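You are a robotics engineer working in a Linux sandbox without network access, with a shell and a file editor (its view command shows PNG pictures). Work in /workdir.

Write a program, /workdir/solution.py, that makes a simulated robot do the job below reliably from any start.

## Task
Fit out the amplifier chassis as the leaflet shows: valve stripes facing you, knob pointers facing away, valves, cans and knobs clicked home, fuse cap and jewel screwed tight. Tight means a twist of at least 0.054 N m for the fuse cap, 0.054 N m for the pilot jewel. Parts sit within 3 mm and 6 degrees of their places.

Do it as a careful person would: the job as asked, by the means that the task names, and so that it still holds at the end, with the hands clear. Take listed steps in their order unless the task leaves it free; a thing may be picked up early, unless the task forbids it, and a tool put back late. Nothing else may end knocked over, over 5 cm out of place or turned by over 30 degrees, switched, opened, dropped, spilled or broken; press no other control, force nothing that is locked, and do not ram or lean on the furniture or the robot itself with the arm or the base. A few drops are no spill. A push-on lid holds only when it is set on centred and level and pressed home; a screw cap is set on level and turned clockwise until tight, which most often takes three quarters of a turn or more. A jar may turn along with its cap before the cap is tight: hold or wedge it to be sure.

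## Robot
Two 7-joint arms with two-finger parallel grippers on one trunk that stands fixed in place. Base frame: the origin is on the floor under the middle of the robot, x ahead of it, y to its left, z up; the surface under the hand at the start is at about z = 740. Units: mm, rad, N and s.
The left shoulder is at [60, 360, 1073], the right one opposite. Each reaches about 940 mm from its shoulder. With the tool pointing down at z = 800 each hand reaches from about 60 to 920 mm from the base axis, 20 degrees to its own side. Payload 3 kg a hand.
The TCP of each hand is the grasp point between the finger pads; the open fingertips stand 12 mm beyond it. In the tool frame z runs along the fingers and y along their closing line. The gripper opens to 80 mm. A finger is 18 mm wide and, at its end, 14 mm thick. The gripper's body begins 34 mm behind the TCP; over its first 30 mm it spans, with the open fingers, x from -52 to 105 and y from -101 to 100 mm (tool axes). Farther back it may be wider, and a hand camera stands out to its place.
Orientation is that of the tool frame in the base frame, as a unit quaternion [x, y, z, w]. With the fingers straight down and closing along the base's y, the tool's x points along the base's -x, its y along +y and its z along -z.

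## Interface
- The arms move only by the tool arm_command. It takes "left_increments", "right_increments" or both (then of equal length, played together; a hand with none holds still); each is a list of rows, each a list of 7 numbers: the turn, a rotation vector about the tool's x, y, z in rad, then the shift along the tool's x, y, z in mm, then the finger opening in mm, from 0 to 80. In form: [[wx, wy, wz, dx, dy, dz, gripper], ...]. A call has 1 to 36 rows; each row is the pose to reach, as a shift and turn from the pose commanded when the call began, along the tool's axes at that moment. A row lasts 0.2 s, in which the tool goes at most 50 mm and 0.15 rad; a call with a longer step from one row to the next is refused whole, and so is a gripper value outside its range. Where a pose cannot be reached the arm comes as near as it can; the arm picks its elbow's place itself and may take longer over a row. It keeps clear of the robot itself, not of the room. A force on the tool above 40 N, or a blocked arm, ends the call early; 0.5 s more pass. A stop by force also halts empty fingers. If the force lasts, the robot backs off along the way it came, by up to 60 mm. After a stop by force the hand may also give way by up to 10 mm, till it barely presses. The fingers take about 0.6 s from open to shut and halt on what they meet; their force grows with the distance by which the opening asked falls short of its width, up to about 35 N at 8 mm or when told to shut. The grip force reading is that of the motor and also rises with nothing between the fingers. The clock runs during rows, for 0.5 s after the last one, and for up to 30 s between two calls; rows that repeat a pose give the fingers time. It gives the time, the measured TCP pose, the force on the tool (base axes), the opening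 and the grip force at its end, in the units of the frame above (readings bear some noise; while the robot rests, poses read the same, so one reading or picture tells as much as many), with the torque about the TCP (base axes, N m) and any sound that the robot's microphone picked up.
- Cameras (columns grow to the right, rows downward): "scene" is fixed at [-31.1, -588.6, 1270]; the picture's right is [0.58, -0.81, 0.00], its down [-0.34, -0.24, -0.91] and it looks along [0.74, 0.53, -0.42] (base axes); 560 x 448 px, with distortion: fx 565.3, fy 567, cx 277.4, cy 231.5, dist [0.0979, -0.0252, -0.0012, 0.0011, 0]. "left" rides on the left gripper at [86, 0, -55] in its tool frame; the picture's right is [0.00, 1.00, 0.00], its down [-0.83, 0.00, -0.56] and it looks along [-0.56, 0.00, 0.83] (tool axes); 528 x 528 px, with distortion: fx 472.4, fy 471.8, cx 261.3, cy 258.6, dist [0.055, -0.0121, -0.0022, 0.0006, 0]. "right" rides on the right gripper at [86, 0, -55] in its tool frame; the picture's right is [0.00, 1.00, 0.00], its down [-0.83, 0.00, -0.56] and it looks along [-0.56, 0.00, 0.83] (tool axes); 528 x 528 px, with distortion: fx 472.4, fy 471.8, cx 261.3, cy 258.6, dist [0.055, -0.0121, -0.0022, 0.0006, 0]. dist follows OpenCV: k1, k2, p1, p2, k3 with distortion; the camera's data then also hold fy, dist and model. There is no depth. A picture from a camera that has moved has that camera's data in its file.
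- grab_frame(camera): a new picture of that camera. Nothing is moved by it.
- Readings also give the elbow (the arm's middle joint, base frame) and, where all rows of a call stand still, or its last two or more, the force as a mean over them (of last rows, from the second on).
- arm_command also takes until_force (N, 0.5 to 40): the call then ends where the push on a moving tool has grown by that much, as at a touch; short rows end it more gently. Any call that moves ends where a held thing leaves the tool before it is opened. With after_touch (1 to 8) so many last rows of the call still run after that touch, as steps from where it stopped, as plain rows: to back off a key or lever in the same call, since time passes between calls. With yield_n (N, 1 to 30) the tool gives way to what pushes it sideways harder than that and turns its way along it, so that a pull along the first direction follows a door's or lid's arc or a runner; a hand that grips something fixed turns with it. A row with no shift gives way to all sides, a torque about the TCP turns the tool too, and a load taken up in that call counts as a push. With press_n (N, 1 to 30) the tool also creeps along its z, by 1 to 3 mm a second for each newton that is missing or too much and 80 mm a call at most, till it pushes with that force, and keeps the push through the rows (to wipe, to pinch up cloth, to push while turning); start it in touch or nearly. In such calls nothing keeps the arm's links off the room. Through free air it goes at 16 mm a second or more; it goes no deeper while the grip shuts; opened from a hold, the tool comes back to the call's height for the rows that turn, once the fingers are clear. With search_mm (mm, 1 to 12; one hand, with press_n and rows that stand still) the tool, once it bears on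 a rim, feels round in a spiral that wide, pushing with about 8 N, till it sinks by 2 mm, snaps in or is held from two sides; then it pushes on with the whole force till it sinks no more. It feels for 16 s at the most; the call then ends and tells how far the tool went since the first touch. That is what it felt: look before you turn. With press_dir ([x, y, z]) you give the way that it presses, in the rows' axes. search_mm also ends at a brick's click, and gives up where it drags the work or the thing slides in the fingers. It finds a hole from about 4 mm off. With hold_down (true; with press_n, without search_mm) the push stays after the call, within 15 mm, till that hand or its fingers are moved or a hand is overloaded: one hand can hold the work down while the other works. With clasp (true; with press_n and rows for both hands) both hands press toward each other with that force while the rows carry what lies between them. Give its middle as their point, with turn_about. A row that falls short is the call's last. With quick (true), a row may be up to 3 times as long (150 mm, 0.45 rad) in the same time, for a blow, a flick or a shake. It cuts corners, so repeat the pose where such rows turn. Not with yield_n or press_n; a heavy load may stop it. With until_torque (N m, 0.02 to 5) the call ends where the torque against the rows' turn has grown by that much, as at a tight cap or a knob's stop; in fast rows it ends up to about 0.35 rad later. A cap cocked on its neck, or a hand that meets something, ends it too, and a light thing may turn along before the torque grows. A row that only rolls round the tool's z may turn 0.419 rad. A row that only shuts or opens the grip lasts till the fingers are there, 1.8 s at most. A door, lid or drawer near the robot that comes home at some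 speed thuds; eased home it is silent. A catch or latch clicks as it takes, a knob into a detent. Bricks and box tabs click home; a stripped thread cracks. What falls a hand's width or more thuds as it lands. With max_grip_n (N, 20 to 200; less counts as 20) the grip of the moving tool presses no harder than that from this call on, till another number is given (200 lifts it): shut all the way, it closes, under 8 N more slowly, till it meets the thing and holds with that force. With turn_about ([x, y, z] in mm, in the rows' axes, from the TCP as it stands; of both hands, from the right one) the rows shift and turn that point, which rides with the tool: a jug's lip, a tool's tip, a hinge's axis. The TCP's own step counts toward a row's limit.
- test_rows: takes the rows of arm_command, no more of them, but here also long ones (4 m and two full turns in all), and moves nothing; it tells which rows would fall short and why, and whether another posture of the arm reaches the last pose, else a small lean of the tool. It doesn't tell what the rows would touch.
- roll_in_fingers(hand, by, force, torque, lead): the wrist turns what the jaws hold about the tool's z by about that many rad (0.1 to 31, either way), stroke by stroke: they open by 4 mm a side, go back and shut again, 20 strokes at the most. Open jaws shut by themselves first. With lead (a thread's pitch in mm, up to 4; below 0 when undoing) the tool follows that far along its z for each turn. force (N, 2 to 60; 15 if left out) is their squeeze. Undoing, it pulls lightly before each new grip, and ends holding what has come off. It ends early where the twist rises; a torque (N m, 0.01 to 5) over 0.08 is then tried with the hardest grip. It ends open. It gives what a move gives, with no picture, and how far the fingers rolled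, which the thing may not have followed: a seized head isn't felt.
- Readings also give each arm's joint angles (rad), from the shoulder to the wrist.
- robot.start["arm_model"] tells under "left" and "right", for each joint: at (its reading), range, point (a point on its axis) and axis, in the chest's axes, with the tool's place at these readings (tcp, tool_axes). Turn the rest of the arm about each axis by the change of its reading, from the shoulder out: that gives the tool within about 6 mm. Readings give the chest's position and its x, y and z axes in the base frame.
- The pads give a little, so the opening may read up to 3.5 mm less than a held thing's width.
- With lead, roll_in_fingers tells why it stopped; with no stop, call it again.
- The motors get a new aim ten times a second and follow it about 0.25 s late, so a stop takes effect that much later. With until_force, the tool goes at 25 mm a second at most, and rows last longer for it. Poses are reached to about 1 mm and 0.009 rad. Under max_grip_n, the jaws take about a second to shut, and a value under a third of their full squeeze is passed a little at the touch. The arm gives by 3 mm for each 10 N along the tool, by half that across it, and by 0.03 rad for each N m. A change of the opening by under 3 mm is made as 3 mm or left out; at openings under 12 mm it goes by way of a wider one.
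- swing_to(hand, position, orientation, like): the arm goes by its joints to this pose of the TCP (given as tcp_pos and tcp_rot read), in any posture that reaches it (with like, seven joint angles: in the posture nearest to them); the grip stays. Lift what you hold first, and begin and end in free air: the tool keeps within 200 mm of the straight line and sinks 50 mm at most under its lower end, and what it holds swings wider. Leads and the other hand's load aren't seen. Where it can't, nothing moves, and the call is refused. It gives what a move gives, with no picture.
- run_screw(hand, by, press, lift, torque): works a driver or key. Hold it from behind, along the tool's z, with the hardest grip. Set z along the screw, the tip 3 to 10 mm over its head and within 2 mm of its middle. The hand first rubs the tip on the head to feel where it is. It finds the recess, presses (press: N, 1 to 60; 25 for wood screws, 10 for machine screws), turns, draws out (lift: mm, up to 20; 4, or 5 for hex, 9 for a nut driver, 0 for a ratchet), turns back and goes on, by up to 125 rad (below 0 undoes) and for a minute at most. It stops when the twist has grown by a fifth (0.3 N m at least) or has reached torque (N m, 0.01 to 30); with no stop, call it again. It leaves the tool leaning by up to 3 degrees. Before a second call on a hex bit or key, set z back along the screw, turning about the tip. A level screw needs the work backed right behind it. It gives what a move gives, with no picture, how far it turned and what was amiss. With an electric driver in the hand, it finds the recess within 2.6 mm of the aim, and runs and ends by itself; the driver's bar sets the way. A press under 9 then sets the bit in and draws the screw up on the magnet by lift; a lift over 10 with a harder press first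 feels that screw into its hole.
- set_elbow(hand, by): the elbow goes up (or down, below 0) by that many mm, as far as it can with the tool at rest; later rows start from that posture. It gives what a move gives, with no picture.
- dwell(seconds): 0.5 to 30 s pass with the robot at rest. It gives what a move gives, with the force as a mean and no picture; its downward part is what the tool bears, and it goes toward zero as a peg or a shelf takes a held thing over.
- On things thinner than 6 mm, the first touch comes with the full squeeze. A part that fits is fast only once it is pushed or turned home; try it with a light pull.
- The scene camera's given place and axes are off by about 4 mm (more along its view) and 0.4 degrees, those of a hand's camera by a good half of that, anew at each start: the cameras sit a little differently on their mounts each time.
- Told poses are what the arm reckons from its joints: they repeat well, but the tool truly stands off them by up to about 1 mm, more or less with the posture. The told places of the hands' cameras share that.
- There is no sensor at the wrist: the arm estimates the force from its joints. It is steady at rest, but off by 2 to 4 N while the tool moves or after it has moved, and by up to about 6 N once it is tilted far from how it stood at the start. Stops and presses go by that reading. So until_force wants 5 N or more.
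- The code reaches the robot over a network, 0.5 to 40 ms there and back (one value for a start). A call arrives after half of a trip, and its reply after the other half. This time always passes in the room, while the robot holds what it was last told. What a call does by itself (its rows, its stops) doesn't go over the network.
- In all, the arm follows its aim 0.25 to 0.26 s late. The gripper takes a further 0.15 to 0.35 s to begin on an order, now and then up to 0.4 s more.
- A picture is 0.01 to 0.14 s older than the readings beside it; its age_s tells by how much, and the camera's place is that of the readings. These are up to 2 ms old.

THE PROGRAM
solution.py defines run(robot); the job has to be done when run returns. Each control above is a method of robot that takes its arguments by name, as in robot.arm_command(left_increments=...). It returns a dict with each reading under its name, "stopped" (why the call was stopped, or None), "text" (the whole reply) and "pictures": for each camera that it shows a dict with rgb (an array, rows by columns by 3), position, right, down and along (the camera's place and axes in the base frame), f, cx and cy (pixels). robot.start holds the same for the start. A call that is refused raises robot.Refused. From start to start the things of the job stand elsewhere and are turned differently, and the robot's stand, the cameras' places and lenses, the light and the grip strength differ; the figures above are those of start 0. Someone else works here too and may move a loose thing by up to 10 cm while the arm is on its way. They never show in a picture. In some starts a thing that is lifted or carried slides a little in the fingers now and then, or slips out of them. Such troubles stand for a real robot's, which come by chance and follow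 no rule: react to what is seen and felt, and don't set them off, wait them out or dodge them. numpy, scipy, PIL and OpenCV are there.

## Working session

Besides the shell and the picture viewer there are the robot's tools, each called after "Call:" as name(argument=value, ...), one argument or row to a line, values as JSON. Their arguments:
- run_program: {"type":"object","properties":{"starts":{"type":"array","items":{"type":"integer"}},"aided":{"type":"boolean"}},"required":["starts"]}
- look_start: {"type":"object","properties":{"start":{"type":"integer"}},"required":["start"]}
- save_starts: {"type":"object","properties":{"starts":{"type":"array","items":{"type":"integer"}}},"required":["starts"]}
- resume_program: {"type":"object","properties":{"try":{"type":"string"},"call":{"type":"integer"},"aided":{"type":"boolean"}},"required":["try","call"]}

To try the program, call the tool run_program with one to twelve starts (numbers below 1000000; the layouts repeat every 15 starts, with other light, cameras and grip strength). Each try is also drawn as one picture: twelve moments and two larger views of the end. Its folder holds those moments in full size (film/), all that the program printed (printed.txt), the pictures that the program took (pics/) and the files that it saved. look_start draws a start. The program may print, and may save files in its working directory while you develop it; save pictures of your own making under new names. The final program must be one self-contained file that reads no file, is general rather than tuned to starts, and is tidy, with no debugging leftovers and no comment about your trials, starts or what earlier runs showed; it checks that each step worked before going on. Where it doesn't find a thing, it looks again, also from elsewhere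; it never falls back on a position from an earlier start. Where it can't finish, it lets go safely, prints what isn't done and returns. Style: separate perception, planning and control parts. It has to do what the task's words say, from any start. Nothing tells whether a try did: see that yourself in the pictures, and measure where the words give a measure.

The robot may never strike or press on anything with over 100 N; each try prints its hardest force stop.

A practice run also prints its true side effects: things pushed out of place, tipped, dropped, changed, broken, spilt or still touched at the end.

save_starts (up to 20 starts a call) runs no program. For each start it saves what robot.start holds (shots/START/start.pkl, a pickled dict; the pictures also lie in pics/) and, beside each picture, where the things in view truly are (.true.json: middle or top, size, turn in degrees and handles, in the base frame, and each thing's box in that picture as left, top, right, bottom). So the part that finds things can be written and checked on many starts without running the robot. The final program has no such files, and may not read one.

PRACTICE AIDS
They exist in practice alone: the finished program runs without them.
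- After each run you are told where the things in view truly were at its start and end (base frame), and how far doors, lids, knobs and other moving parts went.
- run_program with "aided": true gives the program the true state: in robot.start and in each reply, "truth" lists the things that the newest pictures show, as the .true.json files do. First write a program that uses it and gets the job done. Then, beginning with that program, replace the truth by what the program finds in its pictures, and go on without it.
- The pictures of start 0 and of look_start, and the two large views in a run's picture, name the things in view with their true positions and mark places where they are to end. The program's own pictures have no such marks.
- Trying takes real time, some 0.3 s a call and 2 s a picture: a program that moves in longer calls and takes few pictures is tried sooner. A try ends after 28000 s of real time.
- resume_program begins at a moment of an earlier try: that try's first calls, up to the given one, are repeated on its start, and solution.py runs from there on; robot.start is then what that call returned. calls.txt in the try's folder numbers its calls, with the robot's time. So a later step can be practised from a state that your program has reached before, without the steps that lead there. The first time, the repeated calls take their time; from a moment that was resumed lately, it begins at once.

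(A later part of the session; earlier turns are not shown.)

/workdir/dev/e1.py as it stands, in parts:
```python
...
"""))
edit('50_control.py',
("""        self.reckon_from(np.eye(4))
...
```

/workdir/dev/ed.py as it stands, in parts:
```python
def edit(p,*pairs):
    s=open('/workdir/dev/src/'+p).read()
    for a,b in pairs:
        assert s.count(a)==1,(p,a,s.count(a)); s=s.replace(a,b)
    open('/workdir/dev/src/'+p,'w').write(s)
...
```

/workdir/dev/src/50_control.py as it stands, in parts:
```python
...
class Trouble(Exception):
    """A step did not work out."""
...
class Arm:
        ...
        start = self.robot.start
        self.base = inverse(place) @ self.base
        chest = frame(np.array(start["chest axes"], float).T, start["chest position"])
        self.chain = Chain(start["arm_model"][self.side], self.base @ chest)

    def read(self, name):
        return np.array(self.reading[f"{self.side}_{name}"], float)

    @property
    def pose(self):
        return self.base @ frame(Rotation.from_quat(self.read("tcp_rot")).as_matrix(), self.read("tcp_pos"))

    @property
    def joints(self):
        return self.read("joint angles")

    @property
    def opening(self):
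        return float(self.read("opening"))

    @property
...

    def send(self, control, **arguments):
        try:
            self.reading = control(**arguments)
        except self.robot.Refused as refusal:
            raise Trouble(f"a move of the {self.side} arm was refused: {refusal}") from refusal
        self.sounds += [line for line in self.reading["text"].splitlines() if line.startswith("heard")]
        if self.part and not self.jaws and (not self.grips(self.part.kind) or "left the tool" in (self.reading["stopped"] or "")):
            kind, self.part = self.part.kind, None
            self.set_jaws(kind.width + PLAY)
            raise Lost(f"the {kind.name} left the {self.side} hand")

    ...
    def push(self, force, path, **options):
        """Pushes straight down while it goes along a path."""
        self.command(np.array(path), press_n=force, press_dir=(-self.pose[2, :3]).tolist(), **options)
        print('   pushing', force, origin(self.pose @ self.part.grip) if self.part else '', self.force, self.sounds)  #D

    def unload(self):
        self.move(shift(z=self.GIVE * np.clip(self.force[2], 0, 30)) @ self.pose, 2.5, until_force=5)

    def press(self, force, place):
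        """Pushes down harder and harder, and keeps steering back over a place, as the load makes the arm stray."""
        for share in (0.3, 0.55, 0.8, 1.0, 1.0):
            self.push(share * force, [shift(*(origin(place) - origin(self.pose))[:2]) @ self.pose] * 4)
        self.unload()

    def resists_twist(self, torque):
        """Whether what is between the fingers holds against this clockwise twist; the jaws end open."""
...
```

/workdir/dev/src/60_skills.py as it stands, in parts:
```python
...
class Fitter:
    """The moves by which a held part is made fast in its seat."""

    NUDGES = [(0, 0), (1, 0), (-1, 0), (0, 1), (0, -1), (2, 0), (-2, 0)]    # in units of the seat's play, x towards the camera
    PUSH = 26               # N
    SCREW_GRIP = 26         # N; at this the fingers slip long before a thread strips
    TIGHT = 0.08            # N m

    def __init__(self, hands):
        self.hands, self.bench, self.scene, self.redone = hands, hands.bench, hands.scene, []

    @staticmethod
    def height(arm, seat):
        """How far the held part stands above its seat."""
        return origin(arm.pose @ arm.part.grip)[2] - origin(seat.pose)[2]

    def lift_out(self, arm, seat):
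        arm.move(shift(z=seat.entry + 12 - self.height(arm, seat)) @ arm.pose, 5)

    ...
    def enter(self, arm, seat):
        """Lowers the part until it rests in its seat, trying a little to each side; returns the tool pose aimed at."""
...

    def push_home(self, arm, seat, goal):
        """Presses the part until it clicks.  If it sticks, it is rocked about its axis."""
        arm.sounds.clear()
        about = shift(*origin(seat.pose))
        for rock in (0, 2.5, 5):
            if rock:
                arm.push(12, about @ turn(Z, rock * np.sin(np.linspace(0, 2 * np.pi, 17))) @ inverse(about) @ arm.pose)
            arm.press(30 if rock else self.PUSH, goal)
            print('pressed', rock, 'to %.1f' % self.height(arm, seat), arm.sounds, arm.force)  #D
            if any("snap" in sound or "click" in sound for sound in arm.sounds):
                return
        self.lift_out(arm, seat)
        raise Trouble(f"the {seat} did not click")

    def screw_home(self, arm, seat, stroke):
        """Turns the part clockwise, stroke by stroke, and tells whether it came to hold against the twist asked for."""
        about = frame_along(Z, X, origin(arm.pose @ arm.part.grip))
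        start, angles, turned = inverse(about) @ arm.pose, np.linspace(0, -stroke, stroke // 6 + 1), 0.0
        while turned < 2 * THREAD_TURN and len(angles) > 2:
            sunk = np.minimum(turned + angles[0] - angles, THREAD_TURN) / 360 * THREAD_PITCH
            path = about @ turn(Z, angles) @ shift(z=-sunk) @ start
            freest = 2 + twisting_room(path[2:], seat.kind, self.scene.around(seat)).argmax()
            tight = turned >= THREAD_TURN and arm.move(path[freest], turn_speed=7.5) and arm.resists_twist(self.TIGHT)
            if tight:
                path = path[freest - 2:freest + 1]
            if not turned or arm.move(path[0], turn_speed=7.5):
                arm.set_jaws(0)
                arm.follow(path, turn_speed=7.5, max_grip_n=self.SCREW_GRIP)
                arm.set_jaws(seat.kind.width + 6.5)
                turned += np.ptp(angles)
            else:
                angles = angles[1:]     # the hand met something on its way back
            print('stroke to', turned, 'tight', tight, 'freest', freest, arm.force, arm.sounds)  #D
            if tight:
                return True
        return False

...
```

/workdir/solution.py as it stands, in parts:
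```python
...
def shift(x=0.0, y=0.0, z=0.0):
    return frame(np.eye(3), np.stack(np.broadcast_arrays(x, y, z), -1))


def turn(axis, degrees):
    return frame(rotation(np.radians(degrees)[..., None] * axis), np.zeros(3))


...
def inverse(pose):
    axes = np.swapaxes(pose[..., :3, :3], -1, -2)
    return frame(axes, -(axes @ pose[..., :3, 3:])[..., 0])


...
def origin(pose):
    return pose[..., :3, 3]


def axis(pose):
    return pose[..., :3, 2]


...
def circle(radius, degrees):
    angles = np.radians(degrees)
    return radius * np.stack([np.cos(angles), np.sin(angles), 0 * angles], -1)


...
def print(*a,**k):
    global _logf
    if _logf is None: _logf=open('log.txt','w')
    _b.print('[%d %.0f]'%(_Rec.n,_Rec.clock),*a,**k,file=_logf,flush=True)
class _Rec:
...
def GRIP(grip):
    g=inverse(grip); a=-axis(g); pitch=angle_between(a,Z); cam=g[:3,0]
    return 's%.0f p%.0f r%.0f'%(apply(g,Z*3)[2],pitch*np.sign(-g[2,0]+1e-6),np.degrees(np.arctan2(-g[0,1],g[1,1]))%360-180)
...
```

Call:
run_program(
  starts=[146,131,132,128,143,134],
)

```text
start 146: the program ran to its end; ended at 280 s after 185 calls; force stops 0; side effects: none; picture: runs/023_start146/film.png
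truly, at the start (base frame, mm): amplifier chassis middle [648.0, 75.0, 811.0], turned -90.0 degrees; mains fuse middle [681.0, -170.0, 768.0], turned -90.0 degrees; power valve middle [479.0, 78.0, 768.0], turned 117.0 degrees; power valve middle [731.0, 477.0, 756.0], turned 81.0 degrees; power valve middle [795.0, 360.0, 768.0], turned -177.0 degrees; preamp valve middle [509.0, 148.0, 768.0], turned 114.0 degrees; preamp valve middle [696.0, 364.0, 768.0], turned -114.0 degrees; rectifier valve middle [520.0, 243.0, 768.0], turned -7.0 degrees; screening can middle [758.0, -164.0, 772.0], turned -160.0 degrees; screening can middle [582.0, -303.0, 772.0], turned -141.0 degrees; pointer knob middle [799.0, -320.0, 751.0], turned 4.0 degrees; pointer knob middle [483.0, 13.0, 761.0], turned 99.0 degrees; pointer knob middle [501.0, -144.0, 761.0], turned 76.0 degrees; pointer knob middle [457.0, -279.0, 751.0], turned -10.0 degrees; fuse cap middle [806.0, -232.0, 764.0], turned -58.0 degrees; pilot jewel middle [632.0, -260.0, 762.0], turned -120.0 degrees
truly, at the end (base frame, mm): amplifier chassis middle [648.0, 75.0, 811.0], turned -90.0 degrees; mains fuse middle [681.0, -170.0, 768.0], turned -90.0 degrees; power valve middle [479.0, 78.0, 768.0], turned 117.0 degrees; power valve middle [493.0, 384.0, 768.0], turned -172.0 degrees; power valve middle [731.0, 477.0, 756.0], turned 81.0 degrees; power valve middle [795.0, 360.0, 768.0], turned -177.0 degrees; preamp valve middle [641.0, 214.0, 844.0], turned -90.0 degrees; preamp valve middle [696.0, 364.0, 768.0], turned -114.0 degrees; rectifier valve middle [520.0, 243.0, 768.0], turned -7.0 degrees; screening can middle [758.0, -164.0, 772.0], turned -160.0 degrees; screening can middle [582.0,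 -303.0, 772.0], turned -141.0 degrees; pointer knob middle [799.0, -320.0, 751.0], turned 4.0 degrees; pointer knob middle [483.0, 13.0, 761.0], turned 99.0 degrees; pointer knob middle [501.0, -144.0, 761.0], turned 76.0 degrees; pointer knob middle [457.0, -279.0, 751.0], turned -10.0 degrees; fuse cap middle [806.0, -232.0, 764.0], turned -58.0 degrees
truly, parts that move: mailer left front ear turns from 90 (shut) to 0 (open) degrees: -0 at the start, -0 to -0 on the way, -0 at the end
AB left new OK touch 7.4 to 0.7 off [ 0.2 -0.1] -> [-0.3  1. ] s61 p-1 r-35
AB left old STUCK touch 6.5 to 4.4 off [0.3 0. ] -> [ 2.2 -1. ] s61 p-4 r-35
AB left new OK touch 9.7 to 0.5 off [-0.4 -0.1] -> [-0.3  0.3] s61 p-2 r-35
AB left old STUCK touch 10.5 to 5.6 off [ 0.4 -0. ] -> [ 2.8 -1.6] s60 p-4 r-34
AB left new OK touch 9.7 to 0.6 off [ 0.1 -0. ] -> [-0. -0.] s61 p-1 r-34
AB left old STUCK touch 6.9 to 4.7 off [-0.1 -0.1] -> [ 2.  -1.4] s60 p-3 r-34
AB left new OK touch 10.5 to 1.3 off [ 0.4 -0.1] -> [ 0.4 -0.1] s60 p-1 r-33
AB left new OK touch 11.2 to 1.1 off [0.4 0.2] -> [-0.1 -0. ] s60 p-3 r-33

start 131: the program ran to its end; ended at 263 s after 179 calls; force stops 0; side effects: none; picture: runs/023_start131/film.png
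truly, at the start (base frame, mm): amplifier chassis middle [648.0, 75.0, 811.0], turned -90.0 degrees; mains fuse middle [681.0, -170.0, 768.0], turned -90.0 degrees; power valve middle [479.0, 78.0, 768.0], turned 117.0 degrees; power valve middle [493.0, 384.0, 768.0], turned -172.0 degrees; power valve middle [731.0, 478.0, 756.0], turned 81.0 degrees; power valve middle [795.0, 360.0, 768.0], turned -177.0 degrees; preamp valve middle [509.0, 149.0, 768.0], turned 114.0 degrees; preamp valve middle [695.0, 364.0, 768.0], turned -114.0 degrees; rectifier valve middle [520.0, 243.0, 768.0], turned -7.0 degrees; screening can middle [758.0, -164.0, 772.0], turned -160.0 degrees; screening can middle [582.0, -303.0, 772.0], turned -141.0 degrees; pointer knob middle [799.0, -320.0, 751.0], turned 4.0 degrees; pointer knob middle [483.0, 13.0, 761.0], turned 99.0 degrees; pointer knob middle [501.0, -144.0, 761.0], turned 76.0 degrees; pointer knob middle [457.0, -279.0, 751.0], turned -10.0 degrees; fuse cap middle [806.0, -232.0, 764.0], turned -58.0 degrees
truly, at the end (base frame, mm): amplifier chassis middle [648.0, 75.0, 811.0], turned -90.0 degrees; mains fuse middle [681.0, -170.0, 768.0], turned -90.0 degrees; power valve middle [479.0, 78.0, 768.0], turned 117.0 degrees; power valve middle [493.0, 384.0, 768.0], turned -172.0 degrees; power valve middle [731.0, 478.0, 756.0], turned 81.0 degrees; power valve middle [795.0, 360.0, 768.0], turned -177.0 degrees; preamp valve middle [640.0, 215.0, 844.0], turned -90.0 degrees; preamp valve middle [695.0, 364.0, 768.0], turned -114.0 degrees; rectifier valve middle [520.0, 243.0, 768.0], turned -7.0 degrees; screening can middle [758.0, -164.0, 772.0], turned -160.0 degrees; screening can middle [582.0, -303.0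, 772.0], turned -141.0 degrees; pointer knob middle [799.0, -320.0, 751.0], turned 4.0 degrees; pointer knob middle [483.0, 13.0, 761.0], turned 99.0 degrees; pointer knob middle [501.0, -144.0, 761.0], turned 76.0 degrees; pointer knob middle [457.0, -279.0, 751.0], turned -10.0 degrees; fuse cap middle [806.0, -232.0, 764.0], turned -58.0 degrees
AB left new STUCK touch 11.1 to 5.2 off [0.2 0.6] -> [-0.7  0.9] s61 p-1 r-37
AB left old STUCK touch 11.0 to 5.8 off [-0.1  0.2] -> [ 1.9 -0.7] s61 p-2 r-36
AB left new OK touch 11.1 to 0.8 off [ 0.2 -0.1] -> [-0.2  0.1] s61 p-2 r-36
AB left old STUCK touch 10.8 to 5.9 off [ 0.4 -0.8] -> [ 2.3 -1.7] s61 p-5 r-36
AB left new OK touch 10.8 to 0.7 off [0.3 0.2] -> [0. 0.] s61 p-3 r-36
AB left old STUCK touch 10.9 to 6.3 off [ 0.6 -0.8] -> [ 2. -2.] s61 p-5 r-36
AB left new OK touch 9.1 to 0.7 off [ 0.5 -0.3] -> [-0.4  0.3] s61 p-3 r-36
AB left new OK touch 10.9 to 0.7 off [ 0.  -0.4] -> [-0.2  0.2] s60 p-6 r-36

start 132: the program ran to its end; ended at 175 s after 99 calls; force stops 0; side effects: va preamp1 is still touched; picture: runs/023_start132/film.png
truly, at the start (base frame, mm): amplifier chassis middle [698.0, -25.0, 811.0], turned -90.0 degrees; mains fuse middle [731.0, -270.0, 768.0], turned -90.0 degrees; power valve middle [806.0, 342.0, 768.0], turned -65.0 degrees; power valve middle [873.0, 302.0, 768.0], turned 51.0 degrees; power valve middle [764.0, 276.0, 768.0], turned -69.0 degrees; power valve middle [814.0, 230.0, 807.0], turned -96.0 degrees; preamp valve middle [672.0, 270.0, 768.0], turned 87.0 degrees; preamp valve middle [742.0, 230.0, 793.0], turned -78.0 degrees; rectifier valve middle [529.0, 79.0, 767.0], turned 114.0 degrees; screening can middle [788.0, -296.0, 772.0],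 turned 133.0 degrees; screening can middle [885.0, -426.0, 768.0], turned -90.0 degrees; pointer knob middle [501.0, -257.0, 751.0], turned -92.0 degrees; pointer knob middle [547.0, -123.0, 761.0], turned -159.0 degrees; pointer knob middle [534.0, -344.0, 761.0], turned -118.0 degrees; pointer knob middle [570.0, -385.0, 761.0], turned 7.0 degrees; fuse cap middle [535.0, -83.0, 764.0], turned 83.0 degrees
truly, at the end (base frame, mm): amplifier chassis middle [698.0, -25.0, 811.0], turned -90.0 degrees; mains fuse middle [731.0, -270.0, 768.0], turned -90.0 degrees; power valve middle [806.0, 342.0, 768.0], turned -65.0 degrees; power valve middle [873.0, 302.0, 768.0], turned 51.0 degrees; power valve middle [764.0, 276.0, 768.0], turned -69.0 degrees; power valve middle [814.0, 230.0, 807.0], turned -96.0 degrees; preamp valve middle [672.0, 270.0, 768.0], turned 87.0 degrees; preamp valve middle [690.0, 117.0, 866.0], turned -90.0 degrees; rectifier valve middle [529.0, 79.0, 767.0], turned 114.0 degrees; screening can middle [788.0, -296.0, 772.0], turned 133.0 degrees; screening can middle [885.0, -426.0, 768.0], turned -90.0 degrees; pointer knob middle [501.0, -257.0, 751.0], turned -92.0 degrees; pointer knob middle [534.0, -344.0, 761.0], turned -118.0 degrees; pointer knob middle [570.0, -385.0, 761.0], turned 7.0 degrees; pilot jewel middle [643.0, -369.0, 762.0], turned -89.0 degrees; amplifier board middle [793.0, -25.0, 754.0], turned -90.0 degrees
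AB left new OK touch 10.3 to 0.3 off [ 0.2 -0.7] -> [-0.2 -0.1] s62 p-1 r-46
AB left old OK touch 10.2 to -0.1 off [-0.1 -0.4] -> [ 0.9 -1.8] s63 p-4 r-46
AB left new OK touch 10.2 to -0.5 off [ 0.2 -0.9] -> [-0.3 -0.1] s63 p-4 r-47
END the preamp valve has slid in the fingers
un
    if not job.fit(seat):
           ~~~~~~~^^^^^^
  File "solution.py", line 2703, in fit
    self.step(seat, routes)
    ~~~~~~~~~^^^^^^^^^^^^^^
  File "solution.py", line 2685, in step
    return self.fitter.install(arm, seat, *seating)
           ~~~~~~~~~~~~~~~~~~~^^^^^^^^^^^^^^^^^^^^^
  File "solution.py", line 2598, in install
    self.push_home(arm, seat, goal)
    ~~~~~~~~~~~~~~^^^^^^^^^^^^^^^^^
  File "solution.py", line 2820, in ab_push
    _b.print('END',t); print('END',t); raise SystemError('end')
                                       ^^^^^^^^^^^^^^^^^^^^^^^^
SystemError: end

start 128: the program ran to its end; ended at 239 s after 160 calls; force stops 0; side effects: none; picture: runs/023_start128/film.png
truly, at the start (base frame, mm): amplifier chassis middle [648.0, 75.0, 811.0], turned -90.0 degrees; mains fuse middle [681.0, -170.0, 768.0], turned -90.0 degrees; power valve middle [587.0, 444.0, 768.0], turned -6.0 degrees; power valve middle [493.0, 291.0, 768.0], turned 83.0 degrees; power valve middle [660.0, 418.0, 768.0], turned -14.0 degrees; power valve middle [755.0, 363.0, 768.0], turned -86.0 degrees; preamp valve middle [541.0, 494.0, 756.0], turned 61.0 degrees; preamp valve middle [692.0, 330.0, 793.0], turned -78.0 degrees; rectifier valve middle [497.0, 143.0, 768.0], turned -92.0 degrees; screening can middle [823.0, -196.0, 772.0], turned -156.0 degrees; screening can middle [650.0, -312.0, 772.0], turned 138.0 degrees; pointer knob middle [467.0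, -163.0, 751.0], turned -91.0 degrees; pointer knob middle [512.0, -286.0, 761.0], turned -40.0 degrees; pointer knob middle [618.0, -232.0, 761.0], turned -122.0 degrees; pointer knob middle [706.0, -325.0, 751.0], turned -97.0 degrees; fuse cap middle [551.0, -183.0, 764.0], turned -134.0 degrees
truly, at the end (base frame, mm): amplifier chassis middle [648.0, 75.0, 811.0], turned -90.0 degrees; mains fuse middle [681.0, -170.0, 768.0], turned -90.0 degrees; power valve middle [586.0, 444.0, 768.0], turned -6.0 degrees; power valve middle [493.0, 291.0, 768.0], turned 83.0 degrees; power valve middle [660.0, 418.0, 768.0], turned -14.0 degrees; power valve middle [755.0, 363.0, 768.0], turned -86.0 degrees; preamp valve middle [541.0, 494.0, 756.0], turned 61.0 degrees; preamp valve middle [641.0, 216.0, 850.0], turned -90.0 degrees; rectifier valve middle [497.0, 143.0, 768.0], turned -92.0 degrees; screening can middle [823.0, -196.0, 772.0], turned -156.0 degrees; screening can middle [650.0, -313.0, 772.0], turned 138.0 degrees; pointer knob middle [467.0, -163.0, 751.0], turned -91.0 degrees; pointer knob middle [512.0, -286.0, 761.0], turned -40.0 degrees; pointer knob middle [618.0, -232.0, 761.0], turned -122.0 degrees; pointer knob middle [706.0, -325.0, 751.0], turned -97.0 degrees; fuse cap middle [551.0, -183.0, 764.0], turned -134.0 degrees
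AB left new OK touch 10.3 to 0.8 off [ 0.1 -0.2] -> [-0.2 -0.5] s62 p-1 r46
AB left old STUCK touch 11.1 to 5.4 off [0.1 0.6] -> [1.8 0.6] s61 p-2 r46
AB left new STUCK touch 11.4 to 5.0 off [ 0.1 -0.1] -> [0.7 0.4] s61 p-1 r46
AB left old OK touch 10.3 to -1.3 off [-0.1 -0.1] -> [ 0.3 -0.2] s61 p-1 r47
AB left new STUCK touch 10.2 to 5.1 off [0.3 0.2] -> [0.1 0.3] s58 p-1 r47
AB left old STUCK touch 8.0 to 5.9 off [-0.3 -0.3] -> [0.8 0.5] s58 p1 r47
AB left new STUCK touch 10.8 to 6.2 off [-0.1  0.7] -> [0.1 0.2] s57 p2 r48
AB left new STUCK touch 10.7 to 7.5 off [-0.  -0.2] -> [0.3 0.2] s57 p2 r48

start 143: the program ran to its end; ended at 239 s after 162 calls; force stops 0; side effects: none; picture: runs/023_start143/film.png
truly, at the start (base frame, mm): amplifier chassis middle [648.0, 75.0, 811.0], turned -90.0 degrees; mains fuse middle [681.0, -170.0, 768.0], turned -90.0 degrees; power valve middle [587.0, 444.0, 768.0], turned -6.0 degrees; power valve middle [493.0, 291.0, 768.0], turned 83.0 degrees; power valve middle [660.0, 418.0, 768.0], turned -14.0 degrees; power valve middle [755.0, 363.0, 768.0], turned -86.0 degrees; preamp valve middle [541.0, 494.0, 756.0], turned 61.0 degrees; preamp valve middle [692.0, 330.0, 793.0], turned -78.0 degrees; rectifier valve middle [497.0, 143.0, 768.0], turned -92.0 degrees; screening can middle [823.0, -196.0, 772.0], turned -156.0 degrees; screening can middle [650.0, -312.0, 772.0], turned 138.0 degrees; pointer knob middle [467.0, -163.0, 751.0], turned -91.0 degrees; pointer knob middle [512.0, -286.0, 761.0], turned -40.0 degrees; pointer knob middle [618.0, -232.0, 761.0], turned -122.0 degrees; pointer knob middle [706.0, -325.0, 751.0], turned -97.0 degrees; fuse cap middle [551.0, -183.0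, 764.0], turned -134.0 degrees
truly, at the end (base frame, mm): amplifier chassis middle [648.0, 75.0, 811.0], turned -90.0 degrees; mains fuse middle [681.0, -170.0, 768.0], turned -90.0 degrees; power valve middle [587.0, 444.0, 768.0], turned -6.0 degrees; power valve middle [493.0, 291.0, 768.0], turned 83.0 degrees; power valve middle [660.0, 418.0, 768.0], turned -14.0 degrees; power valve middle [755.0, 363.0, 768.0], turned -86.0 degrees; preamp valve middle [541.0, 494.0, 756.0], turned 61.0 degrees; preamp valve middle [640.0, 215.0, 844.0], turned -90.0 degrees; rectifier valve middle [497.0, 143.0, 768.0], turned -92.0 degrees; screening can middle [823.0, -196.0, 772.0], turned -156.0 degrees; screening can middle [650.0, -312.0, 772.0], turned 138.0 degrees; pointer knob middle [467.0, -163.0, 751.0], turned -91.0 degrees; pointer knob middle [512.0, -286.0, 761.0], turned -40.0 degrees; pointer knob middle [618.0, -232.0, 761.0], turned -122.0 degrees; pointer knob middle [706.0, -325.0, 751.0], turned -97.0 degrees; fuse cap middle [551.0, -183.0, 764.0], turned -134.0 degrees
AB left new OK touch 7.9 to 1.3 off [0.4 0.2] -> [-0.1 -0.2] s61 p-1 r47
AB left old OK touch 7.7 to 1.3 off [ 0.3 -0.3] -> [ 0.5 -0.3] s61 p-2 r47
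AB left new OK touch 11.3 to 1.0 off [ 0.5 -0.2] -> [-0.3 -0.4] s61 p-3 r47
AB left old OK touch 11.1 to 1.0 off [-0.   0.2] -> [ 0.9 -0.1] s61 p-4 r48
AB left new OK touch 7.1 to 0.8 off [0.7 0.2] -> [-0.1 -0.2] s61 p-5 r48
AB left old OK touch 6.7 to 0.9 off [0.3 0.1] -> [ 0.7 -0.3] s61 p-6 r48
AB left new OK touch 6.6 to 0.6 off [0.6 0.2] -> [-0.1 -0.2] s62 p-6 r48
AB left new OK touch 6.4 to 0.8 off [ 0.2 -0.2] -> [ 0.  -0.4] s61 p-8 r48

start 134: the program ran to its end; ended at 269 s after 176 calls; force stops 0; side effects: none; picture: runs/023_start134/film.png
truly, at the start (base frame, mm): amplifier chassis middle [498.0, -25.0, 811.0], turned -90.0 degrees; mains fuse middle [531.0, -270.0, 768.0], turned -90.0 degrees; power valve middle [349.0, -79.0, 768.0], turned -65.0 degrees; power valve middle [409.0, 428.0, 756.0], turned 138.0 degrees; power valve middle [347.0, 321.0, 768.0], turned -70.0 degrees; power valve middle [681.0, 269.0, 768.0], turned 22.0 degrees; preamp valve middle [619.0, 321.0, 767.0], turned -18.0 degrees; preamp valve middle [542.0, 230.0, 793.0], turned -78.0 degrees; rectifier valve middle [336.0, 43.0, 768.0], turned -83.0 degrees; screening can middle [620.0, -300.0, 772.0], turned -153.0 degrees; screening can middle [633.0, -442.0, 760.0], turned -93.0 degrees; pointer knob middle [523.0, -308.0, 761.0], turned -41.0 degrees; pointer knob middle [663.0, -374.0, 761.0], turned -108.0 degrees; pointer knob middle [405.0, -387.0, 761.0], turned 85.0 degrees; pointer knob middle [315.0, -397.0, 754.0], turned -122.0 degrees; fuse cap middle [373.0, -230.0, 764.0], turned -3.0 degrees
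truly, at the end (base frame, mm): amplifier chassis middle [498.0, -25.0, 811.0], turned -90.0 degrees; mains fuse middle [531.0, -270.0, 768.0], turned -90.0 degrees; power valve middle [349.0, -80.0, 768.0], turned -64.0 degrees; power valve middle [409.0, 428.0, 756.0], turned 138.0 degrees; power valve middle [347.0, 321.0, 768.0], turned -70.0 degrees; power valve middle [681.0, 269.0, 768.0], turned 22.0 degrees; preamp valve middle [490.0, 115.0, 844.0], turned -90.0 degrees; preamp valve middle [542.0, 230.0, 793.0], turned -78.0 degrees; rectifier valve middle [336.0, 43.0, 768.0], turned -83.0 degrees; screening can middle [620.0, -300.0, 772.0], turned -153.0 degrees; screening can middle [633.0, -442.0, 760.0], turned -93.0 degrees; pointer knob middle [523.0, -308.0, 761.0], turned -41.0 degrees; pointer knob middle [663.0, -374.0, 761.0], turned -108.0 degrees; pointer knob middle [405.0, -387.0, 761.0], turned 85.0 degrees; pointer knob middle [315.0, -397.0, 754.0], turned -122.0 degrees; fuse cap middle [373.0, -230.0, 764.0], turned -3.0 degrees
AB right new OK touch 7.9 to 1.1 off [0.5 0.3] -> [-0.5  0.9] s62 p-1 r-34
AB right old OK touch 10.7 to 0.4 off [0.3 0.4] -> [0.2 0.9] s63 p-2 r-34
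AB right new OK touch 10.6 to 0.2 off [0.5 0.2] -> [-0.2  0.5] s63 p-2 r-34
AB right old OK touch 11.2 to 0.9 off [0.3 0.4] -> [-0.1  0.8] s63 p-3 r-34
AB right new OK touch 7.1 to 0.4 off [0.4 0.1] -> [-0.4  0.7] s63 p-4 r-34
AB right old OK touch 9.9 to 0.7 off [ 0.4 -0.2] -> [1.1 0.7] s63 p-4 r-34
AB right new OK touch 7.1 to 0.3 off [0.3 0.7] -> [-0.2  0.5] s63 p-4 r-34
AB right new OK touch 11.4 to 0.8 off [0.6 0.1] -> [-0.6  0.7] s63 p-5 r-34
```

```bash
cd /workdir/dev; sed -n '/===== /,$p' ../runs/023_start128/log.txt | grep -v "^\[.*\]    >>" | cut -c1-170 | tail -90
```

```text
[48 78] ===== preamp valve at (-10, 140)
[52 109]    mine preamp [ 42.1 255.2 -13. ] ax [-0.01, -0.0, 1.0] mk -168
[52 109] PICK ('left', 's63 p0 r45', np.float64(45.64), 'cost 1.7 effort 0.4')
[55 118] track agree 0.57 colour 0.48 moved [-0.6 -0.   0.2]
[59 123] descent short 0.4
[60 124] take left preamp valve opening 28.6
[62 126] grip left 1 agree 0.65 moved [ 0.7  0.1 -0.8] 0.2 deg s62 p-0 r45
[62 126]    mine preamp [ 40.8 254.6  58.6] ax [-0.01, -0.01, 1.0] mk -169
[64 129] grip left 1 agree 0.62 moved [ 0.6 -0.  -0.9] 0.7 deg s62 p-1 r47
[64 129]    mine preamp [-10.3 138.8  65.5] ax [-0.01, -0.01, 1.0] mk -179
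[69 134] touch at 10.3 nudge (0, 0) [ 1.  -1.2  1.4]
[70 135]    pushing 7.8 [ -9.8 140.    9.1] [-0.8 -0.5  6.1] []
[71 137]    pushing 14.3 [ -9.7 140.1   6.9] [-1.3 -0.6 12.1] []
[72 138]    pushing 20.8 [ -9.3 140.3   5. ] [-1.8  0.5 20.3] []
[73 139]    pushing 26.0 [ -8.3 140.5   1.8] [ 1.1  0.3 18.1] []
[74 140]    pushing 26.0 [ -8.9 140.    1.1] [-2.4  0.4 26.2] ['heard: snap']
[75 142] AB left new OK touch 10.3 to 0.8 off [ 0.1 -0.2] -> [-0.2 -0.5] s62 p-1 r46
[76 144] lifted [ 1.5  0.3 -0.3] None
[77 144] grip left 1 agree 0.63 moved [-0.5 -0.  -0.1] 1.1 deg s61 p-2 r46
[77 144]    mine preamp [-11.7 140.6  60.9] ax [-0.01, -0.01, 1.0] mk 180
[82 148] touch at 11.1 nudge (0, 0) [ 0.7 -0.3  1.1]
[83 151]    pushing 26 [ -7.3 141.1   5.4] [-1.1  2.5 26.4] []
[84 152] AB left old STUCK touch 11.1 to 5.4 off [0.1 0.6] -> [1.8 0.6] s61 p-2 r46
[85 153] lifted [ 0.  -0.5 -1.4] None
[86 153] grip left 1 agree 0.63 moved [ 0.8  0.4 -0.6] 1.8 deg s61 p-1 r46
[86 153]    mine preamp [-11.1 140.1  62. ] ax [0.03, 0.01, 1.0] mk 180
[91 158] touch at 11.4 nudge (0, 0) [0.9 0.  1.2]
[92 160]    pushing 7.8 [ -9.9 139.9  11. ] [-1.3  0.8  8.5] []
[93 161]    pushing 14.3 [ -9.9 139.9   7.7] [-1.9  1.1 11. ] []
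[94 162]    pushing 20.8 [ -9.5 140.5   5.9] [-2.3  2.4 19.2] []
[95 164]    pushing 26.0 [ -8.8 140.7   5.3] [-2.4  3.1 24.8] []
[96 165]    pushing 26.0 [ -8.7 140.6   5. ] [-1.7  4.1 26.1] []
[97 166] AB left new STUCK touch 11.4 to 5.0 off [ 0.1 -0.1] -> [0.7 0.4] s61 p-1 r46
[98 168] lifted [ 1.2 -1.1  0.5] None
[99 168] grip left 1 agree 0.62 moved [-0.1  0.  -0.2] 0.3 deg s61 p-1 r46
[99 168]    mine preamp [-11.8 139.3  60.4] ax [-0.0, -0.0, 1.0] mk 180
[105 174] touch at 10.3 nudge (0, 0) [ 1.  -0.3  2. ]
[106 176]    pushing 26 [ -9.4 140.3  -1.3] [-5.5  3.2 22.9] ['heard: snap']
[107 177] AB left old OK touch 10.3 to -1.3 off [-0.1 -0.1] -> [ 0.3 -0.2] s61 p-1 r47
[108 179] lifted [ 1.1 -0.5 -0.9] None
[109 179] grip left 1 agree 0.63 moved [ 0.6 -0.1 -3. ] 0.5 deg s58 p-1 r47
[109 179]    mine preamp [-10.4 139.8  64.6] ax [0.01, 0.0, 1.0] mk 180
[115 185] touch at 10.2 nudge (0, 0) [-0.7  0.6  2.1]
[116 186]    pushing 7.8 [ -9.7 140.2   9.8] [-1.9  1.   6.9] []
[117 188]    pushing 14.3 [ -9.8 140.2   7.6] [-3.7  1.5 13. ] []
[118 189]    pushing 20.8 [ -9.7 140.2   5.8] [-5.1  3.3 19.8] []
[119 190]    pushing 26.0 [ -9.4 140.3   5.2] [-6.3  3.8 26.5] []
[120 191]    pushing 26.0 [ -9.3 140.4   5. ] [-4.3  3.8 26. ] []
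[121 193] AB left new STUCK touch 10.2 to 5.1 off [0.3 0.2] -> [0.1 0.3] s58 p-1 r47
[122 194] lifted [ 1.4 -0.1 -0.8] None
[123 194] grip left 1 agree 0.62 moved [ 0.5  0.  -0.1] 1.1 deg s58 p1 r47
[123 194]    mine preamp [-11.6 140.   60.9] ax [0.01, 0.01, 1.0] mk 180
[129 200] touch at 8.0 nudge (0, 0) [ 1.4 -1.5 -0.2]
[130 202]    pushing 26 [ -8.7 140.5   5.9] [-5.   1.7 24.9] []
[131 204] AB left old STUCK touch 8.0 to 5.9 off [-0.3 -0.3] -> [0.8 0.5] s58 p1 r47
[132 205] lifted [ 1.9  1.1 -0.3] None
[133 205] grip left 1 agree 0.61 moved [ 0.8  0.1 -0.4] 1.3 deg s57 p2 r47
[133 205]    mine preamp [-10.5 140.   60.6] ax [0.02, 0.01, 1.0] mk 180
[138 210] touch at 10.8 nudge (0, 0) [-0.3 -0.9  2.6]
[139 212]    pushing 7.8 [ -9.9 140.4  10.8] [-2.1  2.1  7.3] []
[140 213]    pushing 14.3 [ -9.8 140.1   8. ] [-3.6  4.  11. ] []
[141 214]    pushing 20.8 [ -9.6 140.6   7.4] [-6.3  4.5 19.7] []
[142 215]    pushing 26.0 [ -9.4 140.3   6.5] [-4.6  4.9 24.7] []
[143 217]    pushing 26.0 [ -9.4 140.2   6.2] [-4.5  5.1 25.7] []
[144 218] AB left new STUCK touch 10.8 to 6.2 off [-0.1  0.7] -> [0.1 0.2] s57 p2 r48
[145 219] lifted [ 1.6 -1.6 -0.7] None
[146 219] grip left 1 agree 0.62 moved [ 0.5 -0.  -0.4] 0.2 deg s57 p2 r48
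[146 219]    mine preamp [-11.6 138.   60.7] ax [-0.0, 0.01, 1.0] mk -180
[150 224] touch at 10.7 nudge (0, 0) [ 1.2 -0.4 -0.6]
[151 225]    pushing 7.8 [-10.  139.8   8.6] [-0.8 -0.6  6.3] []
[152 226]    pushing 14.3 [-10.  139.9   8.1] [-3.3  0.3 13.7] []
[153 228]    pushing 20.8 [ -9.7 139.8   7.5] [-3.9  0.7 21.6] []
[154 229]    pushing 26.0 [ -9.3 140.1   7.4] [-3.9  2.  25.7] []
[155 230]    pushing 26.0 [ -9.3 140.1   7.4] [-3.8  2.1 25.7] []
[156 232] AB left new STUCK touch 10.7 to 7.5 off [-0.  -0.2] -> [0.3 0.2] s57 p2 r48
[159 235] SEATED preamp valve at (-10, 140) agree 0.46 off [ 1.   2.8 -2. ] tilt 0.3 yaw -134.0
[159 235]    mine preamp [-11.3 137.3  37. ] ax [-0.01, 0.0, 1.0] mk ?46
[160 239] Not done: power valve at (62, 84), power valve at (62, 28), power valve at (62, -28), power valve at (62, -84), rectifier valve at (-10, -56), preamp valve at (
[160 239] real 298 cpu 38 peak MB 358
```

```bash
cd /workdir/dev; cat > /tmp/e4.py <<'EOF'
from ed import edit
edit('50_control.py',
('''
    def press(self, force, place):
        """Pushes down harder and harder, and keeps steering back over a place, as the load makes the arm stray."""
        for share in (0.3, 0.55, 0.8, 1.0, 1.0):
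            self.push(share * force, [shift(*(origin(place) - origin(self.pose))[:2]) @ self.pose] * 4)
        self.unload()
''','''
    def over(self, place):
        """The tool's pose, moved sideways to straight above or below another."""
        return shift(*(origin(place) - origin(self.pose))[:2]) @ self.pose
'''))
s=open('src/60_skills.py').read()
a=s.index('    def push_home'); b=s.index('    def screw_home')
s=s[:a]+'''    def push_home(self, arm, seat, goal):
        """Presses the part until it clicks.  If it sticks, it is worked round in a small spiral and rocked about its axis.

        A load makes the arm stray sideways, which would wedge the part: so it is built up in steps, each aimed anew."""
        arm.sounds.clear()
        for force in self.PUSHES:
            arm.push(force, [arm.over(goal)] * 4)
        about, phase = shift(*origin(seat.pose)), np.linspace(0, 1, 30)
        for force, stir, rock in ((26, 1.3, 0), (30, 2.2, 2.5)):
            if not arm.heard_click:
                aside = circle(stir * np.sin(np.pi * phase)[:, None], 1080 * phase)
                arm.push(force, shift(*aside.T) @ about @ turn(Z, rock * np.sin(4 * np.pi * phase)) @ inverse(about) @ arm.over(goal))
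        arm.unload()
        print('pressed to %.1f' % self.height(arm, seat), arm.sounds, arm.force)  #D
        if not arm.heard_click:
            self.lift_out(arm, seat)
            raise Trouble(f"the {seat} did not click")

'''+s[b:]
s=s.replace("    PUSH = 26               # N\n","    PUSHES = (8, 14, 20, 26, 26)    # N\n")
open('src/60_skills.py','w').write(s)
edit('50_control.py',('''    def send(self, control''','''    @property
    def heard_click(self):
        return any("snap" in sound or "click" in sound for sound in self.sounds)

    def send(self, control'''))
EOF
PYTHONPATH=. python3 /tmp/e4.py; grep -l "did not click" ../runs/021_*/printed.txt; python3 build.py; cat >> ../solution.py <<'EOF'

ONLY=[5]
_push_home=Fitter.push_home
def ab_push(self, arm, seat, goal):
    for trial,off in enumerate([(0,0),(0,0),(1,0),(0,1),(-1,0),(0,-1),(1,-1),(1,1),(0,0)]):
        h0=self.height(arm, seat); n0=_Rec.n
        try: _push_home(self,arm,seat,shift(*off)@goal); ok=True
        except Lost: raise SystemError('lost')
        except Trouble: ok=False
        msg='AB %s %s %s touch %.1f calls %d %s'%(arm.side,off,'OK' if ok else 'STUCK',h0,_Rec.n-n0,GRIP(arm.part.grip))
        print(msg); _b.print(msg)
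        if trial==8: return
        try:
            self.lift_out(arm, seat)
            goal=self.enter(arm, seat)
        except Trouble as t:
            _b.print('END',t); print('END',t); raise SystemError('end')
Fitter.push_home=ab_push
EOF
python3 - <<'EOF'
import sys; sys.path.insert(0,'/workdir/dev')
import numpy as np, importlib.util
sp=importlib.util.spec_from_file_location('s','/workdir/solution.py'); m=importlib.util.module_from_spec(sp); sp.loader.exec_module(m)
phase=np.linspace(0,1,30); aside=m.circle(1.3*np.sin(np.pi*phase)[:,None],1080*phase); print((m.shift(*aside.T)@m.turn(m.Z,2*np.sin(4*np.pi*phase))).shape, aside[::3])
EOF
```

```text
../runs/021_start152/printed.txt
../runs/021_start153/printed.txt
../runs/021_start159/printed.txt
../runs/021_start165/printed.txt
../runs/021_start166/printed.txt
2809 lines
(30, 4, 4) [[ 0.   0.   0. ]
 [-0.2  0.4  0. ]
 [-0.6 -0.5  0. ]
 [ 1.  -0.5  0. ]
 [ 0.1  1.3  0. ]
 [-1.2 -0.4  0. ]
 [ 0.8 -0.9  0. ]
 [ 0.5  0.9  0. ]
 [-0.7  0.1  0. ]
 [ 0.1 -0.3  0. ]]
```

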